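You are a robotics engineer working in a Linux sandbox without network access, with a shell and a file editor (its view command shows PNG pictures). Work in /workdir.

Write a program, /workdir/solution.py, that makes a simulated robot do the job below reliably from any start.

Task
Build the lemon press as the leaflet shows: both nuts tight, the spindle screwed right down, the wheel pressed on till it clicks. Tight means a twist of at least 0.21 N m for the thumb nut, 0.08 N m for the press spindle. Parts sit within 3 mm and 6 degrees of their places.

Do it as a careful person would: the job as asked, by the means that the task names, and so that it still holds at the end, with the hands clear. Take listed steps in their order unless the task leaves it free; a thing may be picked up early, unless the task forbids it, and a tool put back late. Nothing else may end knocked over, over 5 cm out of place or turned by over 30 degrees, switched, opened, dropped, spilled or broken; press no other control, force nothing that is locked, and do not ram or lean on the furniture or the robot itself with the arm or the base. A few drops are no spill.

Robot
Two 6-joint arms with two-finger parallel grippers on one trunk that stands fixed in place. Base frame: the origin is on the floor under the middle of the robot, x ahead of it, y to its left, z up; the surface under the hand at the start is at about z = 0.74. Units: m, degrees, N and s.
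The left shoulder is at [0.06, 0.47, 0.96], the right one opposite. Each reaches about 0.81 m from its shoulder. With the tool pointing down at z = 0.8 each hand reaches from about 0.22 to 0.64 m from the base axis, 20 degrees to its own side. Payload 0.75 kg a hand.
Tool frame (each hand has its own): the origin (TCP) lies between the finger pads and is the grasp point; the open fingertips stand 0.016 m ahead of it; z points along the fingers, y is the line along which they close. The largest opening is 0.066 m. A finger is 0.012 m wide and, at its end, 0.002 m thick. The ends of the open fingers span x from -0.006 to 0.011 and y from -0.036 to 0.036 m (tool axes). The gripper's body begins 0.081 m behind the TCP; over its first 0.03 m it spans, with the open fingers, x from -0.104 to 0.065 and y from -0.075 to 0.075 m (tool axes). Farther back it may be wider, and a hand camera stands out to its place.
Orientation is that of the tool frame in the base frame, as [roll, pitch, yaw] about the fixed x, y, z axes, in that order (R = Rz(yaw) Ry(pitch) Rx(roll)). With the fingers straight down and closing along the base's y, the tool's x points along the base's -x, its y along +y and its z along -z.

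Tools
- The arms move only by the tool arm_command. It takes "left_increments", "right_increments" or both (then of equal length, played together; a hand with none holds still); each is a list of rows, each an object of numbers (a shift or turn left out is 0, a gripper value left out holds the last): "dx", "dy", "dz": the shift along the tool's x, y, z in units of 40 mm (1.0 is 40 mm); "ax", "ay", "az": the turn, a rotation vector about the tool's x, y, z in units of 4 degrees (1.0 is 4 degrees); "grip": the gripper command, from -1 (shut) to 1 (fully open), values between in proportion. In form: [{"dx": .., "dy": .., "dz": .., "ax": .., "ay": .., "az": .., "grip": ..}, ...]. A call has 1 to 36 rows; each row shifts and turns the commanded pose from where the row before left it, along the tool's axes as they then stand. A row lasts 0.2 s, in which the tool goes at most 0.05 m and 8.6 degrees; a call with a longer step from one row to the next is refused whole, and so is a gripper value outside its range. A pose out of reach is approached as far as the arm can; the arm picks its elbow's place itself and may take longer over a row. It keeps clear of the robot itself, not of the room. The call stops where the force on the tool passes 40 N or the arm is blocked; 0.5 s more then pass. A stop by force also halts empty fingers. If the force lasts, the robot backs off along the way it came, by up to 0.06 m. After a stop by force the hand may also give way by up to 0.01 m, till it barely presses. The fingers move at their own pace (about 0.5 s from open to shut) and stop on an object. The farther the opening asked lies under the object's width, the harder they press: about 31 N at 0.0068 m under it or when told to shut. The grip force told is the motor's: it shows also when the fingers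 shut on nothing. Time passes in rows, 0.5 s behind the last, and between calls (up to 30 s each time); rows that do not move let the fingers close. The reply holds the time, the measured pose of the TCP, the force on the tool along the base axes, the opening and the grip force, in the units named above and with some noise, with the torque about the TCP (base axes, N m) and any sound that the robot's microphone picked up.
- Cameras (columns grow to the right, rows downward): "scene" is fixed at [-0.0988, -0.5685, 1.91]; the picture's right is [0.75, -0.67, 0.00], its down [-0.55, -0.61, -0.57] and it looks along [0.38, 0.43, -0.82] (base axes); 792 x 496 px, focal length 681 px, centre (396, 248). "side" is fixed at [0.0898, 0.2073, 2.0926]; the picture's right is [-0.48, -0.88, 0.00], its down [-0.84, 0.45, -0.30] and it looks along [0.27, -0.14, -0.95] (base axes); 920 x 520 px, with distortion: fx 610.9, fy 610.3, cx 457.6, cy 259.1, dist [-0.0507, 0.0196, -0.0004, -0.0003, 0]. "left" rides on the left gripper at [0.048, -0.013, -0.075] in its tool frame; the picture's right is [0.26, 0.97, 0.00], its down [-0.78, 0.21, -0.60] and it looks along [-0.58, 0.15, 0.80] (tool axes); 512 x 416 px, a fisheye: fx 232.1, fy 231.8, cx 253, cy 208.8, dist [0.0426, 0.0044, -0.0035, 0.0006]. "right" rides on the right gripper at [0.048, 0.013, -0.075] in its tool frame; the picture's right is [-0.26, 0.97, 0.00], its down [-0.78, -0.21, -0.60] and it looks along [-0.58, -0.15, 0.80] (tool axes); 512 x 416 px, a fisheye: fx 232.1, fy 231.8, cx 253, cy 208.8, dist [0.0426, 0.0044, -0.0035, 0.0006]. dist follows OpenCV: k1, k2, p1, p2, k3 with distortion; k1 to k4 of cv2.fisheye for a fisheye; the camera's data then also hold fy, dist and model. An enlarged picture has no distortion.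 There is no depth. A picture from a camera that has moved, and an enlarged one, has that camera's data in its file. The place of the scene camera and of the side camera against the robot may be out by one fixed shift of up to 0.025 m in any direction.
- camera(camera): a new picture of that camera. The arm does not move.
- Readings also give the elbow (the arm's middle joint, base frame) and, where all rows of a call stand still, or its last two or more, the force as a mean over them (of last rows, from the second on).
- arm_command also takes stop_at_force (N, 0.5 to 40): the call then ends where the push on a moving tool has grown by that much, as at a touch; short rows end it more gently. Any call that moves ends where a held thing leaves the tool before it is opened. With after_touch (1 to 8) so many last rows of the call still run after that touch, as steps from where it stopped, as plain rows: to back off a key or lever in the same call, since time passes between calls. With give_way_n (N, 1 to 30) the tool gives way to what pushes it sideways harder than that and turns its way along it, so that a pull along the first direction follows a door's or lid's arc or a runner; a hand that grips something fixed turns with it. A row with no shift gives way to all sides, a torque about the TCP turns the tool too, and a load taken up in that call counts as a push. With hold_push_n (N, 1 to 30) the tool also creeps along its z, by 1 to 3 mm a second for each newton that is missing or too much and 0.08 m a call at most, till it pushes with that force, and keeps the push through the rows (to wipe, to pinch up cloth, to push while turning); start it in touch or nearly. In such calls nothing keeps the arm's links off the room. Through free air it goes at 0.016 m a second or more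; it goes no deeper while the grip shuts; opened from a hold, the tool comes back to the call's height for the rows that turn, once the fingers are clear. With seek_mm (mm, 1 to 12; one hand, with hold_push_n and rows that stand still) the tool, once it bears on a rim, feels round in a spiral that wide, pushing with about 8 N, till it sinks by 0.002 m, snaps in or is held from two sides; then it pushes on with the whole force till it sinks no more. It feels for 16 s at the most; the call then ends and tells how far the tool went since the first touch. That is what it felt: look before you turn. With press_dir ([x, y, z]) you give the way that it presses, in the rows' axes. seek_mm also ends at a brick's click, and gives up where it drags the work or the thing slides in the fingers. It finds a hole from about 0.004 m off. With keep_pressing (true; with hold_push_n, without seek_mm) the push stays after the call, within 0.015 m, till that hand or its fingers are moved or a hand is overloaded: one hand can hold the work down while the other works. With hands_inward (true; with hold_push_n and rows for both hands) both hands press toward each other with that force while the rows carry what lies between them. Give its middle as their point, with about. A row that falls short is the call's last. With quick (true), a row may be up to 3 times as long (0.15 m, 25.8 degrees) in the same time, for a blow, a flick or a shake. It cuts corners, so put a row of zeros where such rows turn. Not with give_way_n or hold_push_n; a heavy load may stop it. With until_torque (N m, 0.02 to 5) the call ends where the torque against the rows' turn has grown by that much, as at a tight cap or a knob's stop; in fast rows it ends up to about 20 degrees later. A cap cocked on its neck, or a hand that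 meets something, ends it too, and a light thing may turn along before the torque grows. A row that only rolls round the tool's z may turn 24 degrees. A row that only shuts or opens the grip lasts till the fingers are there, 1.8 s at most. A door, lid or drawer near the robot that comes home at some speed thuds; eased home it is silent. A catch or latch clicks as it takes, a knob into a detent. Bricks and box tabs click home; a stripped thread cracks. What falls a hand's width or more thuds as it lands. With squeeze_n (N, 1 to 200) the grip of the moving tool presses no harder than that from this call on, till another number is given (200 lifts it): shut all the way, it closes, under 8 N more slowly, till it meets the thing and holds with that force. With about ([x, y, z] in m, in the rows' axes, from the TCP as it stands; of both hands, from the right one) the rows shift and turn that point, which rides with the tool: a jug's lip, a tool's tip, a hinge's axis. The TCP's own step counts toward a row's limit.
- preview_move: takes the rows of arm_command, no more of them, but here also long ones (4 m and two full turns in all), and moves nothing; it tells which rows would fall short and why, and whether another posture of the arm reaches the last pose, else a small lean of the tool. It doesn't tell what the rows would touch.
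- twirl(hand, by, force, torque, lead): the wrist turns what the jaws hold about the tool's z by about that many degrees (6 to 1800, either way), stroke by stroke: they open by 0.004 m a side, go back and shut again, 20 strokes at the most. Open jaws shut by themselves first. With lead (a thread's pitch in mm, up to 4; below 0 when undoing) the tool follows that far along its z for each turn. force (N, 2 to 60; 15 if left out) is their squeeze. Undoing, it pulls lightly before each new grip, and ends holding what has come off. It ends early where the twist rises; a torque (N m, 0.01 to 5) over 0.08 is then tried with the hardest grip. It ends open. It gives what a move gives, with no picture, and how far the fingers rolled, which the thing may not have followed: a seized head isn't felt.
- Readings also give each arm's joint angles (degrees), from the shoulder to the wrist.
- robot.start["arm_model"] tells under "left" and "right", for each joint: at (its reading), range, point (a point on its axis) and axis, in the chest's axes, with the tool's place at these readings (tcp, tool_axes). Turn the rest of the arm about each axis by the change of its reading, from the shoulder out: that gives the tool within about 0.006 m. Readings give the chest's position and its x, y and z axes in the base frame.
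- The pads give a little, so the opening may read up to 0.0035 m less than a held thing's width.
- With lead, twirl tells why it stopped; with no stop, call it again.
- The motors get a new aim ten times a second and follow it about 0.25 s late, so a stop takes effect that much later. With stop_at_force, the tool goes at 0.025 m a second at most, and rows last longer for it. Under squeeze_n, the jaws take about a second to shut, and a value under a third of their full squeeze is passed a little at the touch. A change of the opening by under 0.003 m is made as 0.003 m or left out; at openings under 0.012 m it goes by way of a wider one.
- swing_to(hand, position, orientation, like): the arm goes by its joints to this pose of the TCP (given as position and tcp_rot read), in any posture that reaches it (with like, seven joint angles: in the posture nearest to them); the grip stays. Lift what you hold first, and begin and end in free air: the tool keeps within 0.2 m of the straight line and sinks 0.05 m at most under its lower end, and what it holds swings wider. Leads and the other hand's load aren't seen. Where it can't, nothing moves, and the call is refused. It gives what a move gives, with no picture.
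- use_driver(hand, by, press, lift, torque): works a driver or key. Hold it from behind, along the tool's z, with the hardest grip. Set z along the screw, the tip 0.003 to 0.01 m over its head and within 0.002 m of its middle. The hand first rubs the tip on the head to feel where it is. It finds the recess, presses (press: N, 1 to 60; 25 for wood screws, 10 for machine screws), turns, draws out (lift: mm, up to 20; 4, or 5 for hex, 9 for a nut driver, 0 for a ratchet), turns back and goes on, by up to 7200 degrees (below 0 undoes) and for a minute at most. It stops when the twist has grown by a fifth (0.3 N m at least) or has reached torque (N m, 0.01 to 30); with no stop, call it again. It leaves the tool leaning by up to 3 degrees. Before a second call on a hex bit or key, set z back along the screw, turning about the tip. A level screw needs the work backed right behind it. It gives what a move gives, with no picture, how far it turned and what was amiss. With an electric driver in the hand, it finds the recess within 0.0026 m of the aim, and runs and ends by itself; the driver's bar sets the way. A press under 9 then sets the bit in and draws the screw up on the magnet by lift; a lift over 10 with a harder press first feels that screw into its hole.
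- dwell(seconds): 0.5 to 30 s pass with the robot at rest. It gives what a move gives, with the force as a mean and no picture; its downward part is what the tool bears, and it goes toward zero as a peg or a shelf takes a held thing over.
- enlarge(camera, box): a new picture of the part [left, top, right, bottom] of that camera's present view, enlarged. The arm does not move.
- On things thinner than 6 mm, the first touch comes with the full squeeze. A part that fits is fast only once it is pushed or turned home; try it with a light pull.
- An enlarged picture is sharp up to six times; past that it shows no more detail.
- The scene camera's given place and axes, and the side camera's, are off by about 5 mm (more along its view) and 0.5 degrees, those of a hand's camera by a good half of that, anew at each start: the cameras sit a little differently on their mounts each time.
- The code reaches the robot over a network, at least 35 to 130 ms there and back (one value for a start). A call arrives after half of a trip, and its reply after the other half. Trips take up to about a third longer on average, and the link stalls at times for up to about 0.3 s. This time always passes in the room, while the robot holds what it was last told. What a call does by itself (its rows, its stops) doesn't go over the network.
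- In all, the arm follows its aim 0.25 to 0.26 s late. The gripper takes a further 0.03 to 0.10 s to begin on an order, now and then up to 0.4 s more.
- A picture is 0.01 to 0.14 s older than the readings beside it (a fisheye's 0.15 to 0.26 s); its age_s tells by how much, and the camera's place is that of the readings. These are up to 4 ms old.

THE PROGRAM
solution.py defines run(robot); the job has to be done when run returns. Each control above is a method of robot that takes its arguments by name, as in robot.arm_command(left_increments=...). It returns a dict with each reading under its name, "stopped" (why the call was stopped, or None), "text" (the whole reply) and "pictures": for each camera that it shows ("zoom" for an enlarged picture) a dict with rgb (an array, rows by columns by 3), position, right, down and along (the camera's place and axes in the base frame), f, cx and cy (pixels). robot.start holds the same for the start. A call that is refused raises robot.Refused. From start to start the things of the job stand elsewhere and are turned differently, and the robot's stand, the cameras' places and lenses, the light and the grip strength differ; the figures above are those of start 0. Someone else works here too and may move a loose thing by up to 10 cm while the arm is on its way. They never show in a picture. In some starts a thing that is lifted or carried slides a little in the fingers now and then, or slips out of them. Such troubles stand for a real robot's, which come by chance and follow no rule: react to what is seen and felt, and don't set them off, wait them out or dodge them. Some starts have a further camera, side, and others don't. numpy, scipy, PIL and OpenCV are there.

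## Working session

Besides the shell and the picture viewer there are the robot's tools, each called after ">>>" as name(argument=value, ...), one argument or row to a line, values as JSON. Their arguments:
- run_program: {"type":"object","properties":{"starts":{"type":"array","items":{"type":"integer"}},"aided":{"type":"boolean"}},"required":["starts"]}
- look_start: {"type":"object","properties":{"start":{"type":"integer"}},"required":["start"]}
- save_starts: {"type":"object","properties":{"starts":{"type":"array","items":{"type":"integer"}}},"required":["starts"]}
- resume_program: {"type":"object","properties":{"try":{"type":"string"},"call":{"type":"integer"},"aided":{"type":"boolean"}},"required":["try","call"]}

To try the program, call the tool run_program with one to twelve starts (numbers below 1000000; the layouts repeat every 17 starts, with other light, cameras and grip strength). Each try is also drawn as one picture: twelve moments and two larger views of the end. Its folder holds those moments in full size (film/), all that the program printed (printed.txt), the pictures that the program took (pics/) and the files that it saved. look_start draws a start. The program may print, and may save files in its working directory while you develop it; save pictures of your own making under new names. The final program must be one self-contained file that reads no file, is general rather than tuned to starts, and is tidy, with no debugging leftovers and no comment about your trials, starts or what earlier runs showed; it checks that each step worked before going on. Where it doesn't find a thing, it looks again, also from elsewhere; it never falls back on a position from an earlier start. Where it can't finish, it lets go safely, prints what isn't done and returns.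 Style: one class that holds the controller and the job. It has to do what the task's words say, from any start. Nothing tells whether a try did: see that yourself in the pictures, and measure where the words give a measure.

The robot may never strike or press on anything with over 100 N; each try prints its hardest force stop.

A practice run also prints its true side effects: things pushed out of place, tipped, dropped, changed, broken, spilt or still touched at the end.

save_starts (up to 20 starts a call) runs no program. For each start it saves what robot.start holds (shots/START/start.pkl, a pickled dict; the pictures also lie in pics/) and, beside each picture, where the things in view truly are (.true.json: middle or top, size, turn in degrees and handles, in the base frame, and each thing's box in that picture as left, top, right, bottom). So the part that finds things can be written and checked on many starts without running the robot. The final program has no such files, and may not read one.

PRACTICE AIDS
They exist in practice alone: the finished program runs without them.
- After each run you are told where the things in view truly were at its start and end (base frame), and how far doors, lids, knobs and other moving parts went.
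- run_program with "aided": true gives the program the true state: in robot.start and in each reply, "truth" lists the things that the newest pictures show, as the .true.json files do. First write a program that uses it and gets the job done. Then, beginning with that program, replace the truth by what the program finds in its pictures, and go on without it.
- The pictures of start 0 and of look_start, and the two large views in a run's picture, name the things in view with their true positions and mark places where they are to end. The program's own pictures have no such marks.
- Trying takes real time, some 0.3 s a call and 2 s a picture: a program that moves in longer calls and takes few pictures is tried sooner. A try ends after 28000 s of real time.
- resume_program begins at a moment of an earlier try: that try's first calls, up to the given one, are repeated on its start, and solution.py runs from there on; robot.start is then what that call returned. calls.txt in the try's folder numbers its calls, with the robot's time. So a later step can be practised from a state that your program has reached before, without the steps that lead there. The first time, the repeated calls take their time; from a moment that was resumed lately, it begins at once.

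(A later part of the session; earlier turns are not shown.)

View /workdir/v/a.png

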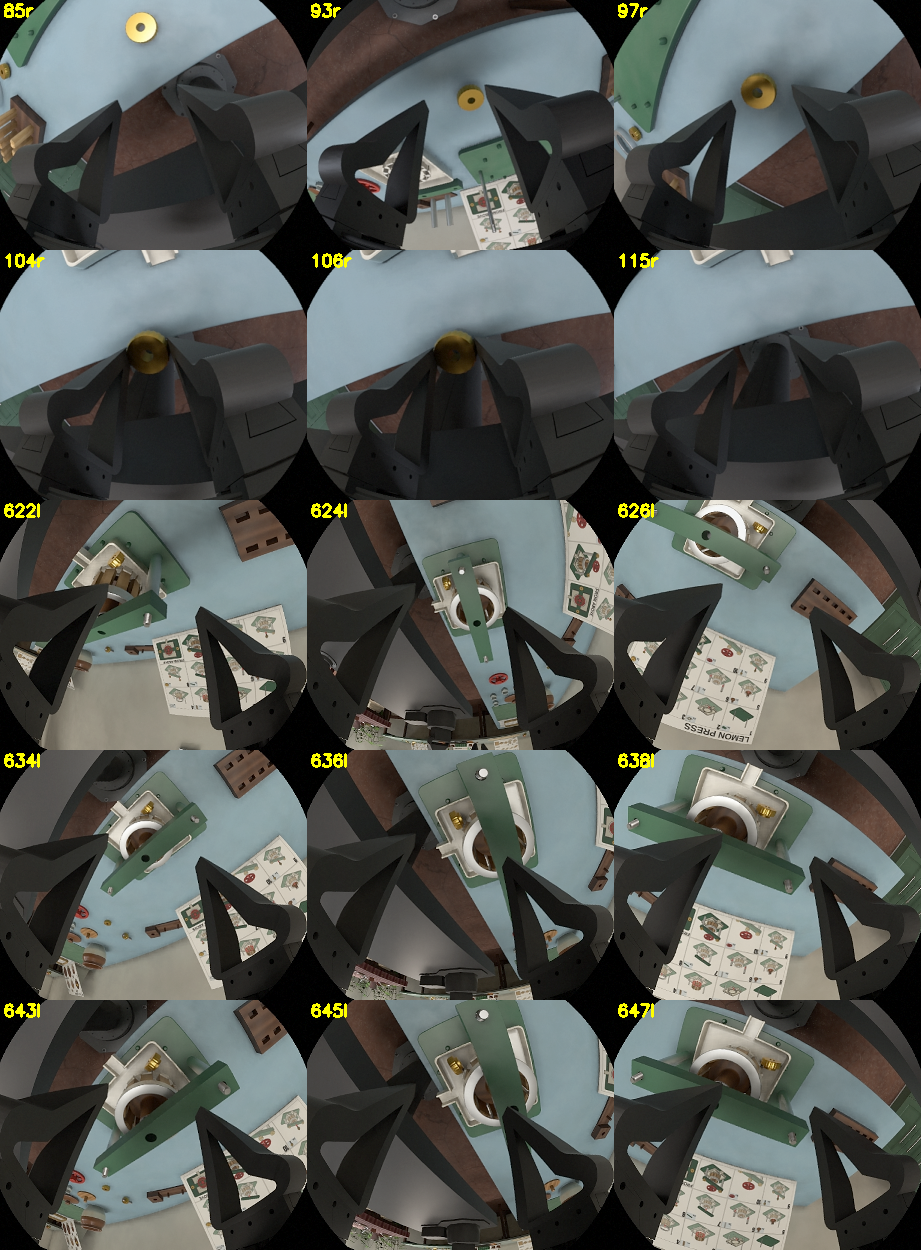

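```bash
cd /workdir; wc -l src/*.py; cat src/55_plan.py
```

```text
   148 src/10_geometry.py
   308 src/20_shapes.py
    56 src/25_grasps.py
   167 src/30_belief.py
   191 src/40_vision.py
   210 src/45_find.py
   126 src/47_tumbled.py
   153 src/50_motion.py
   225 src/55_plan.py
   338 src/60_handling.py
    96 src/65_screw.py
   328 src/70_job.py
  2346 total

    # ----------------------------------------------------------------------------------------------- planning

    def map_clutter(self, views):
        """Finds the table's edges and the room that other things take: all that no view sees the table through."""
        grid = np.stack(np.meshgrid(np.arange(180, 820, 8.0), np.arange(-760, 700, 8.0), TABLE + np.arange(0, 300, 15.0),
                                    indexing="ij"), axis=-1).astype(np.float32)
        free, taken = np.zeros(grid.shape[:3], bool), np.zeros(grid.shape[:2], int)
        for view in views:
            self.revisit(view)
            table, dark = self.colour_map(view, "table"), self.colour_map(view, "dark")
            pixels = self.project(view.picture, place_points(invert(self.where(view.camera)), grid))
            column, row = np.moveaxis(np.int32(pixels + 0.5).clip(0, np.subtract(dark.shape[::-1], 1)), -1, 0)
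            inside = self.in_frame(view.picture, pixels)
            free |= inside & (cv2.erode(table, None) > 0.5)[row, column]
            known = self.silhouette(view, [body for body in self.bodies if body.shape and body.kind != "palm"])
            strange = cv2.dilate(np.maximum(np.maximum(table, dark), known), np.ones((5, 5))) < 0.3
            taken += (inside & strange[row, column])[..., 0]
        self.revisit(self.latest)
        bare = grid[cv2.morphologyEx(np.uint8(free[..., 0]), cv2.MORPH_OPEN, np.ones((3, 3))) > 0][:, 0]
        self.front, self.left_edge = np.percentile(bare[:, 0], 0.5) - 6, np.percentile(bare[:, 1], 99.8)
        on_top = (grid[..., 0, 0] > self.front + 12) & (grid[..., 0, 1] < self.left_edge - 12)
        apart = cKDTree(self.obstacles(*self.arms.values())[:, :2]).query(grid[..., 0, :2])[0] > 14
        columns = cv2.morphologyEx(np.uint8((taken > 0) & ~free[..., 0] & on_top & apart), cv2.MORPH_OPEN, np.ones((2, 2)))
        solid = np.logical_and.accumulate(~free, axis=2) & (cv2.dilate(columns, None) > 0)[..., None]
        self.clutter = np.vstack([PLATFORM, grid[solid & ~binary_erosion(solid)] + 7 * UP])

    def obstacles(self, *apart):
        """Points on everything but these bodies and arms and what they carry."""
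        left_out = {id(member) for body in apart for member in self.members(body)}
        return np.vstack([self.clutter] + [place_points(self.where(body), body.shape.skin[body.shape.normals[:, 2] > -0.9])
                                           for body in self.bodies if body.shape and id(body) not in left_out])

    def room(self, arm, pose, opening, points, load=None, grazing=False):
        """How far a hand at a pose, and a load in it, stay from the table and from the points; 30 at most.
        Fingers that are allowed to graze need only just clear the table."""
        parts = [(arm.palm, pose)] + [(finger, pose @ shift(y=sign * opening / 2)) for sign, finger in zip((-1, 1), arm.fingers)]
        least = 30.0
        for part, at in parts + ([(load, pose @ load.pose)] if load else []):
            shape = part.shape
            height = (shape.corners @ at[2, :3]).min() + at[2, 3] - TABLE
            least = min(least, 12 * (height - 1) if grazing and part.kind == "finger" else height)
            near = points[np.abs((points - at[:3, 3]) @ at[:3, 2] - shape.middle[2]) < shape.half[2] + least]
            near = place_points(invert(at), near)
            gaps = (np.abs(near - shape.middle) - shape.half).max(axis=1)
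            least = min(least, -depth_in(shape.planes, near[gaps < least]).max(initial=-30))
        return least

    def effort(self, arm, poses, reserve=1.0):
        """How hard a hand finds it to take these poses: stretch, lean and twist. Infinite if it cannot,
        or if its joints keep less than this share of the usual reserve for corrections."""
        joints, least = [], np.inf
        for pose in poses:
            joints.append(self.joints_for(arm, pose))
            if joints[-1] is None:
                return np.inf
            least = min(least, *np.minimum(joints[-1] - LOWEST_JOINTS, HIGHEST_JOINTS - joints[-1]) / JOINT_RESERVE)
            if least < reserve:
                return np.inf
        _, _, elbow, roll, pitch, twist = np.abs(joints).T
        return ((max(0, 55 - elbow.min()) / 22) ** 2 + (angle_between(poses[0][:3, 2], -UP) / 40) ** 2
                + (twist.max() / 170) ** 4 + (roll.max() / 90) ** 2 + max(0, 30 - pitch.min()) / 15
                + 6 * max(0, 1 - least) ** 0.5)

    @staticmethod
    def pick_poses(pose, rise):
        """The tool's poses for taking a thing: standing off, coming in, grasping, lifting."""
        return [pose @ shift(z=-STAND_OFF), pose @ shift(z=-STAND_OFF / 2), pose, shift(z=rise) @ pose]

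    @staticmethod
    def put_poses(pose, goal):
        """The tool's poses for putting a thing in: hovering, going down, letting go, backing off."""
        return [shift(z=goal.entry + HOVER) @ pose, shift(z=goal.entry / 2 + goal.drop) @ pose,
                shift(z=goal.drop) @ pose, shift(z=goal.drop) @ pose @ shift(z=-STAND_OFF)]

    def plan(self, body, start, goal, fresh=False):
        """The best arm, grasp and seat for taking a body from a pose, or from the hand that holds it, to a goal."""
        holder = next((arm for arm in self.arms.values() if arm.held is body and arm.side in goal.sides and not fresh), None)
        if holder and goal.parent and (holder.grasp.use not in goal.uses or self.is_askew(holder)):
            return None
        if holder:
            choices = [(holder, Record(**dict(vars(holder.grasp), pose=invert(body.pose))))]
        else:
            choices = [(self.arms[side], grasp) for side in goal.sides for grasp in GRASPS[body.kind] if grasp.use in goal.uses]
        seats, known, options = goal.seat @ np.array(goal.alike), {}, []
        rise = body.rise if fresh or all(arm.held is not body for arm in self.arms.values()) else 0
        reserve = 0.3 if "shift" in goal.uses else 1.0

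        def cached(name, arm, pose, compute):
            key = name, arm.side, (pose[:3].round(2) + 0.0).tobytes()
            if key not in known:
                known[key] = compute()
            return known[key]

        for arm, grasp in choices:
            pick = start @ grasp.pose
            first = 0.0 if holder else self.effort(arm, self.pick_poses(pick, rise), reserve) if pick[2, 2] < -0.55 else np.inf
            if first < np.inf:
                for seat, put in zip(seats, self.where(goal.parent) @ seats @ grasp.pose):
                    if put[2, 2] < -0.55:
                        second = cached("effort", arm, put, lambda: self.effort(arm, self.put_poses(put, goal), not holder))
                        wrist = abs(self.twist_of(arm, put) - self.twist_of(arm, pick)) / 400
                        options.append(Record(cost=first + second + wrist + grasp.cost,
                                              arm=arm, grasp=grasp, seat=seat, pick=pick, put=put))
        points = self.obstacles(body, *self.arms.values())
        at_pick = points if rise else self.obstacles(body, self.other(body.parent))
        own, best = place_points(start, body.shape.skin), None
        for option in sorted((option for option in options if option.cost < np.inf), key=lambda option: option.cost):
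            if best and option.cost > best.cost - 0.02:
                break
            arm, grasp = option.arm, option.grasp
            room = cached("put", arm, option.put, lambda: min(
                self.room(arm, shift(z=3 * bool(holder)) @ pose, grasp.width + 2 * RELEASE, points, grazing=True)
                for pose in self.put_poses(option.put, goal))) + bool(holder)
            if room > 1.2 and not holder:
                room = min(room, cached("pick", arm, option.pick, lambda: min(
                    [self.room(arm, pose, grasp.opening, at_pick, grazing=True) for pose in self.pick_poses(option.pick, rise)]
                    + [30 * (self.room(arm, option.pick, grasp.opening, own) > 1.2)])))
            option.cost += max(0, 7 - room) / 6 + max(0, 18 - room) / 60
            if room > 1.2 and (best is None or option.cost < best.cost):
                best = option
        return best

    @staticmethod
    def twist_of(arm, pose):
        """Roughly the wrist's angle for a pose of the tool."""
        outward = pose[:2, 3] - SHOULDER[arm.side][:2]
        return np.arctan2(outward[0] * pose[1, 1] - outward[1] * pose[0, 1], outward @ pose[:2, 1]) / RADIAN % 360 - 90

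    def free_poses(self, body, sides, keep_clear):
        """Poses in which a body has room on the table, those first that are roomy, near and handy for these arms."""
        spots = np.array(list(itertools.product(np.arange(self.front, 640, 12), np.arange(-620, self.left_edge, 12))))
        others = cKDTree(np.vstack([self.obstacles(body, *self.arms.values())[:, :2], *keep_clear]))

        def spare(points):
            return np.minimum(others.query(points)[0], np.minimum(points[:, 0] - self.front, self.left_edge - points[:, 1]) + 8)

        room = spare(spots) - body.shape.half[:2].min()
        cost = (np.maximum(0, 45 - room) + length(spots - self.where(body)[:2, 3]) / 20
                + sum(np.abs(length(spots - SHOULDER[side][:2]) - 420).clip(70) for side in sides) / 3)
        tried = []
        for spot in spots[np.argsort(cost)][room[np.argsort(cost)] > 9]:
            if len(tried) < 8 and all(length(spot - other) > 40 for other in tried):
                poses = [on_table(*spot, yaw) @ shift(*-place_points(resting, body.shape.middle)[:2]) @ resting
                         for resting, period in RESTINGS[body.kind] for yaw in range(0, period or 1, 30)]
                poses = [pose for pose in poses if spare(place_points(pose, body.shape.skin[::5])[:, :2]).min() > 9]
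                tried += [spot] * bool(poses)
                yield from poses

    def raised(self, arm, pose, height, pull):
        """Joint readings for the tool lifted to a height and drawn toward the shoulder, at least by the pull."""
        inward, rise = unit((SHOULDER[arm.side] - pose[:3, 3]) * [1, 1, 0]), max(0, height - pose[2, 3])
        for distance in np.arange(pull, 300 * bool(rise or pull), 10):
            joints = self.joints_for(arm, shift(*inward * distance + rise * UP) @ pose)
            if joints is not None and joints[2] > LOWEST_JOINTS[2] + 5:
                return joints
        return self.reach(arm, pose)

    def exposure(self, arm, path):
        """What a way costs: its length, and with a load also how far that would fall and how near to the table's edge."""
        if not arm.held:
            return len(path)
        x, y, z = np.transpose([place_points(self.pose_for(arm, joints) @ arm.held.pose, arm.held.shape.middle)
                                for joints in path[::2]])
        return len(path) * np.mean(1 + 6 * (z - TABLE) / np.minimum(x - self.front, self.left_edge - y).clip(30, 200))

    def low_stops(self, arm, goal):
        """Poses on the way to a goal up to which a load may be carried without rising much."""
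        step, height = self.reach(arm, goal) - arm.joints, self.where(arm)[2, 3] + 15
        poses = [self.pose_for(arm, arm.joints + share * step) for share in (0.35, 0.6) if arm.held and goal[2, 3] > height + 50]
        poses = [shift(z=height - pose[2, 3]) @ pose for pose in poses]
        return [pose for pose in poses if self.effort(arm, [pose]) < np.inf]

    def route(self, arm, goal, opening):
        """Joint readings, one for each row, that take the tool to a pose clear of everything."""
        start, points = self.where(arm), self.obstacles(arm)
        slack = np.array([self.room(arm, pose, opening, points, arm.held) - 3 for pose in (start, goal)])

        def is_clear(path, margin):
            for k in np.argsort(np.arange(len(path)) % 4, kind="stable"):
                pose = self.pose_for(arm, path[k])
                away = [length(pose[:3, 3] - at[:3, 3]) + angle_between(pose[:3, 0], at[:3, 0]) for at in (start, goal)]
                if self.room(arm, pose, opening, points, arm.held) < min(margin, *(slack + 0.1 * np.array(away))):
                    return False
            return True

        def paths_between(first, last):
            for height, (slant, pull) in itertools.product(TABLE + np.array([0, 70, 110, 150, 190, 230, 280, 330]),
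                                                           ((0, 0), (0, 70), (30, 30), (70, 70), (0, 160), (30, 160))):
                stops = [arm.joints] + [self.raised(arm, *stop) for stop in (
                    (first, 0, 0), (first, height, slant), (first, height, pull),
                    (last, height, pull), (last, height, slant), (last, 0, 0))]
                stops.append(self.reach(arm, goal))
                yield [joints for pair in zip(stops, stops[1:]) if np.abs(pair[1] - pair[0]).max() > 0.3
                       for joints in self.sweep(arm.side, *pair)] or stops[-1:]

        def roomier(pose):
            asides = [pose] + [shift(*step, 10) @ pose for step in circle(30, corners=12)]
            return max((aside for aside in asides if aside is pose or self.effort(arm, [aside], 0) < np.inf),
                       key=lambda aside: min(20, self.room(arm, aside, opening, points, arm.held)))

        for margins, sidestep in (((22, 12, 5), False), ((12, 5, 1), True)):
            ends = [map(roomier, (start, goal))] if sidestep else [(first, goal) for first in [start] + self.low_stops(arm, goal)]
            paths = sorted((path for pair in ends for path in paths_between(*pair)), key=lambda path: self.exposure(arm, path))
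            for margin, path in itertools.product(margins, paths):
                if is_clear(path, margin):
                    return path
        raise self.Trouble("there is no clear way for the hand")

    def travel(self, arm, goal, opening=None):
        """Takes the tool to a pose through free air. An arm that is too hemmed in to renew its aim does so there."""
        with contextlib.suppress(self.Trouble):
            self.renew_aim(arm)
        path = self.route(arm, goal, max(arm.opening, opening or 0))
        before = path[max(0, len(path) - 3)]
        self.follow(arm, path, opening, rest=1)
        self.learn_friction(arm, before)
        arm.parked = False
        self.renew_aim(arm)

    def park(self, *arms):
        for arm in arms:
            if not arm.parked:
                self.travel(arm, leaning(arm.side, SHOULDER[arm.side] * [1, 0.8, 1] + [190, 0, 50]))
                arm.parked = True
```

```bash
cd /workdir; cat src/70_job.py
```

```text
    # ---------------------------------------------------------------------------------------------- searching

    def view_from(self, arm, pose):
        self.park(self.other(arm))
        self.travel(arm, pose, None if arm.held else WIDEST)
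        return self.look(arm)

    def scan(self, stations):
        """Views of the table from those stations at which the hands have room."""
        poses = [(self.arms[side], shift(x, sign * y, z) @ turn("y", 180 - tilt) @ turn("z", sign * twist))
                 for side, sign in zip(BOTH, (-1, 1)) for x, y, z, tilt, twist in stations]
        return [self.view_from(arm, pose) for arm, pose in poses
                if self.room(arm, pose, WIDEST, self.obstacles(*self.arms.values()), arm.held) > 20]

    def survey(self):
        """Finds the parts and what else stands on the table, and calibrates the arms on them.
        A part that stays hidden is searched for again when its turn comes."""
        views, missing = [], [body for body in self.bodies if body.kind in RESTINGS and body.parent is None]
        for stations in STATIONS:
            if missing:
                views += self.scan(stations)
                for view in views[::2]:
                    self.revisit(view)
                    for finger in view.camera.parent.fingers:
                        self.observe(view, finger)
                missing = [body for body in missing if not self.find(body, views, RESTINGS[body.kind][:1])]
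        if self.is_missing(self.base):
            raise self.Missing("the base cannot be found")
        self.map_clutter(views)

    def look_round(self, spot):
        """Views of a spot from up to three sides, by the hand that is nearer to it."""
        arm, views = min(self.arms.values(), key=lambda arm: length(spot - SHOULDER[arm.side]) + 150 * bool(arm.held)), []
        for twist in (0, 70, -70):
            poses = [leaning(arm.side, spot, tilt, twist) @ shift(z=-distance)
                     for distance in (140, 210, 280) for tilt in range(0, 49, 12)]
            pose = next((pose for pose in poses if self.effort(arm, [pose]) < np.inf
                         and self.room(arm, pose, WIDEST, self.obstacles(arm), arm.held) > 25), None)
            if pose is not None:
                views.append(self.view_from(arm, pose))
        return views

    def add_up(self, views, test, *arguments):
        """The sum of what a test gives in each of the views."""
        total = 0
        for view in views:
            self.revisit(view)
            total += test(view, *arguments)
        self.revisit(self.latest)
        return total

    def find_underside(self, nut, views):
        """An upturned nut also fits the edges of an upright one; only the cone on its underside tells them apart."""
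        upturned, upright = sorted((nut.pose, nut.pose @ RESTINGS["nut"][1][0]), key=lambda pose: pose[2, 2])
        if upright[2, 2] > 0.95:
            shares = []
            for pose in (upright, upturned):
                self.put(nut, None, pose, 0.5 * FLAT, kept=FLAT)
                shares.append(self.add_up(views, lambda view: getattr(self.fit(view, nut), "share", 0)))
            if shares[1] < 0.8 * shares[0]:
                self.put(nut, None, upright, 0.5 * FLAT, kept=FLAT)

    def search_near(self, body, pose, restings, spotted=False):
        """Looks for a body round a pose: where it is believed to lie or has just been spotted, in the places made
        for it, and anywhere else."""
        spot = place_points(pose, body.shape.middle) * [1, 1, 0] + (TABLE + 30) * UP
        views = self.look_round(spot)
        lies = body.parent is None and abs(place_points(body.pose, body.shape.corners)[:, 2].min() - TABLE) < 2
        if not ((lies or spotted) and self.add_up(views, self.sight, body) > 1):
            for parent, seat in body.places:
                if length(self.where(parent)[:3, 3] - spot) < 200:
                    self.put(body, parent, seat, np.zeros(6))
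                    if not self.add_up(views, self.sight, self.root_of(parent)):
                        self.search(self.root_of(parent))
                    if self.add_up(views, self.confirm, body, *SEAT_DOUBTS) > 1:
                        return True
            self.put(body, None, AWAY, np.zeros(6))
            body.rise = RISE
            if not self.find_anyhow(body, views, restings):
                return False
        if body.kind == "nut":
            self.find_underside(body, views)
        return True

    def search(self, body):
        """Looks for a body near where it last was, then all over the table."""
        if not self.is_missing(body):
            body.last_seen = self.where(body)
        restings = RESTINGS[body.kind]
        if body.last_seen is not None:
            restings = [(turn("z", yaw_of(body.last_seen @ invert(resting)) - period / 2) @ resting, period)
                        for resting, period in restings]
            if self.search_near(body, body.last_seen, restings):
                return
        if not any(self.find_anyhow(body, self.scan(stations), restings) and self.search_near(body, body.pose, restings, True)
                   for stations in STATIONS):
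            raise self.Missing(f"the {body.kind} cannot be found")
        skin = self.skin_of(body, body.pose)[0]
        own = cKDTree(skin[:, :2]).query(self.clutter[:, :2])[0] < 22
        if self.clutter[own, 2].max(initial=0) < skin[:, 2].max() + 60:
            self.clutter = self.clutter[~own]

    # ------------------------------------------------------------------------------------------------ the base

    def base_path(self, target, bend):
        """Poses of the base on its way to a target; the bend tells how late it moves sideways."""
        start = self.where(self.base)
        step = np.r_[target[:2, 3] - start[:2, 3], yaw_of(invert(start) @ target)]
        return [on_table(*np.r_[start[:2, 3], yaw_of(start)] + step * [share, share ** bend, share ** bend])
                for share in np.linspace(0, 1, 25)]

    def awkwardness(self, pose, most_overhang=21):
        """How badly a base at this pose suits the arms: the left works upright all over the pan, the right at its rod."""
        left, right = (arm.parent.pose[:2, 3] for arm in self.arms.values())
        left, right, rod = length(np.array([pose[:2, 3] - left, pose[:2, 3] - right, (pose @ shift(ROD_OFFSET))[:2, 3] - right]))
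        overhang = self.front - place_points(pose, self.base.shape.corners[:12])[:, 0].min()
        return (2 * max(0, left - 535) + 0.5 * max(0, right - 570) + 2 * max(0, overhang + 8) + 0.5 * abs(yaw_of(pose) + 90)
                + 20 * max(0, left - 565) + 10 * max(0, rod - 565) + 8 * max(0, overhang - most_overhang))

    def is_as_handy(self, target, allowance):
        """True if the base stands so well, or so near to the target, that drawing it there would gain little."""
        pose = self.where(self.base)
        return (self.awkwardness(pose) < self.awkwardness(target) + allowance
                or length(place_points(pose - target, self.base.shape.corners)).max() < 8)

    def plan_base(self):
        """The way to the handiest place that the base can be drawn to without meeting anything but the nuts."""
        others = cKDTree(self.obstacles(self.base, *self.nuts, *self.arms.values())[:, :2])
        outline = self.base.shape.points[self.base.shape.points[:, 2] < 2]
        least = min(5, others.query(place_points(self.where(self.base), outline)[:, :2])[0].min() - 1)
        targets = [on_table(*pose) for pose in itertools.product(range(320, 460, 4), range(-40, 170, 4), range(-120, -59, 10))]
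        best, best_cost = None, np.inf
        for cost, target in sorted(((self.awkwardness(target, 13), target) for target in targets), key=lambda pair: pair[0]):
            if cost >= best_cost:
                break
            spare = others.query(place_points(target, outline)[:, :2])[0].min()
            cost += 2 * max(0, 25 - spare)
            if spare > 5 and cost < best_cost:
                for path in (self.base_path(target, bend) for bend in (1, 2.5, 0.5)):
                    if others.query(np.vstack([place_points(pose, outline)[:, :2] for pose in path]))[0].min() > least:
                        best, best_cost = path, cost
                        break
        if best is None:
            raise self.Trouble("there is no room for the base within reach")
        return best

    def rod_grasp(self, arm, path):
        """The grasp of the rod on an arm's side that serves all along the base's way."""
        points = self.obstacles(*self.arms.values(), self.base)
        own, other = self.skin_of(self.base, path[0])[0], self.other(arm)
        hand = np.vstack([place_points(self.where(part), part.shape.skin) for part in (other.palm, *other.fingers)])
        grasps = [grasp for grasp in GRASPS["base"] if (grasp.pose[0, 3] > 0) == (arm.side == "right")]
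        efforts = [self.effort(arm, self.pick_poses(path[0] @ grasp.pose, 0) + self.pick_poses(path[-1] @ grasp.pose, 0))
                   + abs((path[0] @ grasp.pose)[0, 0]) for grasp in grasps]
        for k in np.argsort(efforts)[:np.isfinite(efforts).sum()]:
            pose, opening = path[0] @ grasps[k].pose, grasps[k].opening
            if (self.room(arm, pose, opening, own) > 4
                    and min(self.room(arm, at, opening, points) for at in self.pick_poses(pose, 0)) > 6
                    and self.room(arm, pose, opening, hand) > 25):
                return grasps[k]
        raise self.Trouble("the base's rods are out of reach")

    def draw_base_near(self):
        """Clears the nuts out of the way and draws the base by both rods to where the hands can work upright."""
        path = self.plan_base()
        if self.is_as_handy(path[-1], 22):
            return
        swept = [place_points(pose, self.base.shape.skin[::20])[:, :2]
                 for pose in path[::3] + [on_table(self.front + 95, 10, 90)]]
        self.nuts.sort(key=lambda nut: -self.where(nut)[1, 3])
        for nut, side in zip(self.nuts, BOTH):
            if min(length(points - self.where(nut)[:2, 3]).min() for points in swept) < 40:
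                self.set_aside(nut, self.goal_for(nut, None, None, sides=[side]), swept)
        arms = list(self.arms.values())
        self.park(*arms)
        try:
            for arm in arms:
                arm.grasp = self.rod_grasp(arm, path)
                self.close_in(arm, self.base, arm.grasp)
            grips = [invert(self.where(self.base)) @ self.where(arm) for arm in arms]
            path = [pose @ pose_of(share * twist_between(path[0], self.where(self.base)))
                    for pose, share in zip(path, np.linspace(1, 0, len(path)))]
            self.play([(arm, self.aims_along(arm, [self.reach(arm, pose @ grip) for pose in path]))
                       for arm, grip in zip(arms, grips)])
            lags = [self.reach(arm, path[-1] @ grip) - arm.joints for arm, grip in zip(arms, grips)]
            self.play([(arm, np.linspace(arm.aim, arm.aim + lag, 4)) for arm, lag in zip(arms, lags)])
        finally:
            holding = [arm for arm in arms if 2 < arm.opening < 12]
            if len(holding) == 2:
                left, right = (place_points(self.where(arm), np.array([3, 0, 4.1])) for arm in arms)
                self.put(self.base, None, on_table(*(left + right)[:2] / 2, np.arctan2(*(right - left)[1::-1]) / RADIAN),
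                         FLAT * [2, 2, 0, 0, 0, 1])
            for arm in holding:
                self.play([(arm, [arm.joints + self.leads(arm, arm.joints).mean(axis=0)])])
                self.let_go(arm, arm.grasp.opening)
        for arm in arms:
            if not self.sight(self.look(arm), self.base):
                self.lost = self.base
                raise self.Trouble("the base is not where it was drawn to")
        if not self.is_as_handy(path[-1], 30):
            raise self.Trouble("the base has not come along")

    # ------------------------------------------------------------------------------------------------- the job

    def fit_pan(self):
        """The base is drawn near before the pan goes on, and again after it, as the pan may have been in its way.
        Where it cannot be drawn near, the press is built where it stands."""
        with contextlib.suppress(self.Trouble):
            self.persist(self.draw_base_near)
        self.persist(self.carry, self.pan, self.goal_for(self.pan, self.base, shift(z=PLATE_TOP), entry=8, marks=[self.base]))
        with contextlib.suppress(self.Trouble):
            self.persist(self.draw_base_near)

    def fit_staves(self):
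        for stave, angle in zip(self.staves, range(90, 450, 36)):
            seat = turn("z", angle) @ shift(POCKET_RADIUS, 0, PAN_FLOOR) @ turn("z", 90)
            goal = self.goal_for(stave, self.pan, seat, entry=BOSS_TOP - PAN_FLOOR, marks=[self.base, self.pan],
                                 play=[0.4, 0.4, 0.1, 0.5, 0.5, 1.5])
            self.persist(self.carry, stave, goal)

    def fit_hoop(self):
        seat = shift(z=PAN_FLOOR + STAVE_LENGTH + 3 - HOOP_HEIGHT)
        goal = self.goal_for(self.hoop, self.pan, seat, entry=12, drop=5, marks=[self.base, self.pan],
                             play=[0.7, 0.7, 0.2, 0.2, 0.2, 0])
        self.persist(self.carry, self.hoop, goal)

    def fit_ram(self):
        goal = self.goal_for(self.ram, self.pan, shift(z=BOSS_TOP), entry=54, slack=2.8,
                             marks=[self.base, self.pan, self.hoop], play=[0.8, 0.8, 0.2, 0.1, 0.1, 0])
        self.persist(self.carry, self.ram, goal)

    def fit_tubes(self):
        for tube, x in zip(self.tubes, (-ROD_OFFSET, ROD_OFFSET)):
            goal = self.goal_for(tube, self.base, shift(x, 0, PLATE_TOP), entry=ROD_TOP - PLATE_TOP,
                                 marks=[self.base, self.pan])
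            self.persist(self.carry, tube, goal)

    def fit_beam(self):
        height = PLATE_TOP + TUBE_LENGTH
        goal = self.goal_for(self.beam, self.base, shift(z=height), entry=ROD_TOP - height, lead_in=6, slack=4.5,
                             marks=[self.base, self.pan, *self.tubes], play=[0.3, 0.3, 0.2, 0.2, 0.1, 0.2])
        self.persist(self.carry, self.beam, goal)

    def fit_nuts(self):
        height = PLATE_TOP + TUBE_LENGTH + BEAM_HEIGHT
        for nut, x, side in zip(self.nuts, (-ROD_OFFSET, ROD_OFFSET), BOTH):
            goal = self.goal_for(nut, self.base, shift(x, 0, height), entry=ROD_TOP - height, lead_in=4.5, thread=8.7,
                                 uses=["twirl"], sides=[side], marks=[self.base, self.beam], finish=self.start_thread,
                                 pitch=1.25, torque=0.21, grip=HARD_GRIP)
            self.persist(self.carry, nut, goal)
            self.persist(self.screw_home, nut, goal)

    def offer(self, arm, goal, seat):
        """The load stays where it is, for the other hand to take."""

    def bring_spindle(self, goal):
        """The spindle lies on its side, so the right hand takes it by the thread and offers its collar to the left.
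        If it sits askew in the left hand, that hands it back first."""
        left, meeting = self.arms["left"], shift(self.where(self.base)[0, 3], 0, TABLE + 205) @ turn("x", -45)
        if not self.seated(self.spindle, goal) and not self.plan(self.spindle, self.where(self.spindle), goal):
            for side in BOTH if left.held is self.spindle else ["right"]:
                offered = self.goal_for(self.spindle, None, meeting, uses=["offer"], sides=[side], finish=self.offer)
                self.carry(self.spindle, offered)
        self.carry(self.spindle, goal)

    def fit_spindle(self):
        height = PLATE_TOP + BOSS_TOP + RAM_HEIGHT + THREAD_LENGTH
        entry = PLATE_TOP + TUBE_LENGTH + BEAM_HEIGHT + THREAD_LENGTH - height
        goal = self.goal_for(self.spindle, self.base, shift(z=height), entry=entry, thread=10.0,
                             uses=["twirl"], sides=["left"], marks=[self.base, self.beam], finish=self.start_thread,
                             pitch=2.0, torque=0.08, grip=LIGHT_GRIP)
        self.persist(self.bring_spindle, goal)
        self.persist(self.screw_home, self.spindle, goal)

    def press_on(self, arm, goal, seat):
        """Sets the load on its peg and presses ever harder until it clicks."""
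        body, goal.loose = arm.held, True
        self.enter(arm, goal, seat)
        self.lower(arm, self.above(arm, goal, seat, 2))
        try:
            for force in (8, 13, *range(17, 40, 3)):
                if goal.loose:
                    self.push(arm, self.where(body)[:3, 3], force)
                    goal.loose = not self.has_clicked()
        except self.Trouble:
            goal.loose = not self.has_clicked()
        self.push(arm, self.where(body)[:3, 3], 0)
        if goal.loose:
            raise self.Trouble(f"the {body.kind} does not click")
        self.release(arm, goal, seat)
        self.check_seat(arm, body, goal)

    def has_clicked(self):
        return "snap" in self.latest.heard or "click" in self.latest.heard

    def fit_wheel(self):
        goal = self.goal_for(self.wheel, self.spindle, shift(z=COLLAR_HEIGHT), entry=STUB_TOP - COLLAR_HEIGHT, loose=True,
                             marks=[self.base, self.beam, self.spindle], play=[1, 1, 1, 1, 1, 0], finish=self.press_on)
        self.persist(self.carry, self.wheel, goal)

    def stand_down(self):
        """Puts down what the hands still hold and takes them clear."""
        for arm in self.arms.values():
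            try:
                if arm.held and arm.opening > 0.2:
                    self.put_down(arm)
                elif arm.opening < 12:
                    self.let_go(arm, 30)
                arm.held = None
                self.park(arm)
            except self.Trouble as trouble:
                print(f"The {arm.side} hand is not clear: {trouble}.")

    def build(self):
        """Goes through the leaflet's steps and tells what is not done, should one of them fail."""
        steps = [("finding the parts", self.survey), ("the pan", self.fit_pan), ("the staves", self.fit_staves),
                 ("the hoop", self.fit_hoop), ("the ram", self.fit_ram), ("the tubes", self.fit_tubes),
                 ("the beam", self.fit_beam), ("the nuts", self.fit_nuts), ("the spindle", self.fit_spindle),
                 ("the wheel", self.fit_wheel)]
        try:
            while steps:
                steps[0][1]()
                del steps[0]
            print("The press is built.")
        except self.Trouble as trouble:
            print(f"Stopped because {trouble}. Not done: {', '.join(name for name, _ in steps)}.")
        self.stand_down()
```

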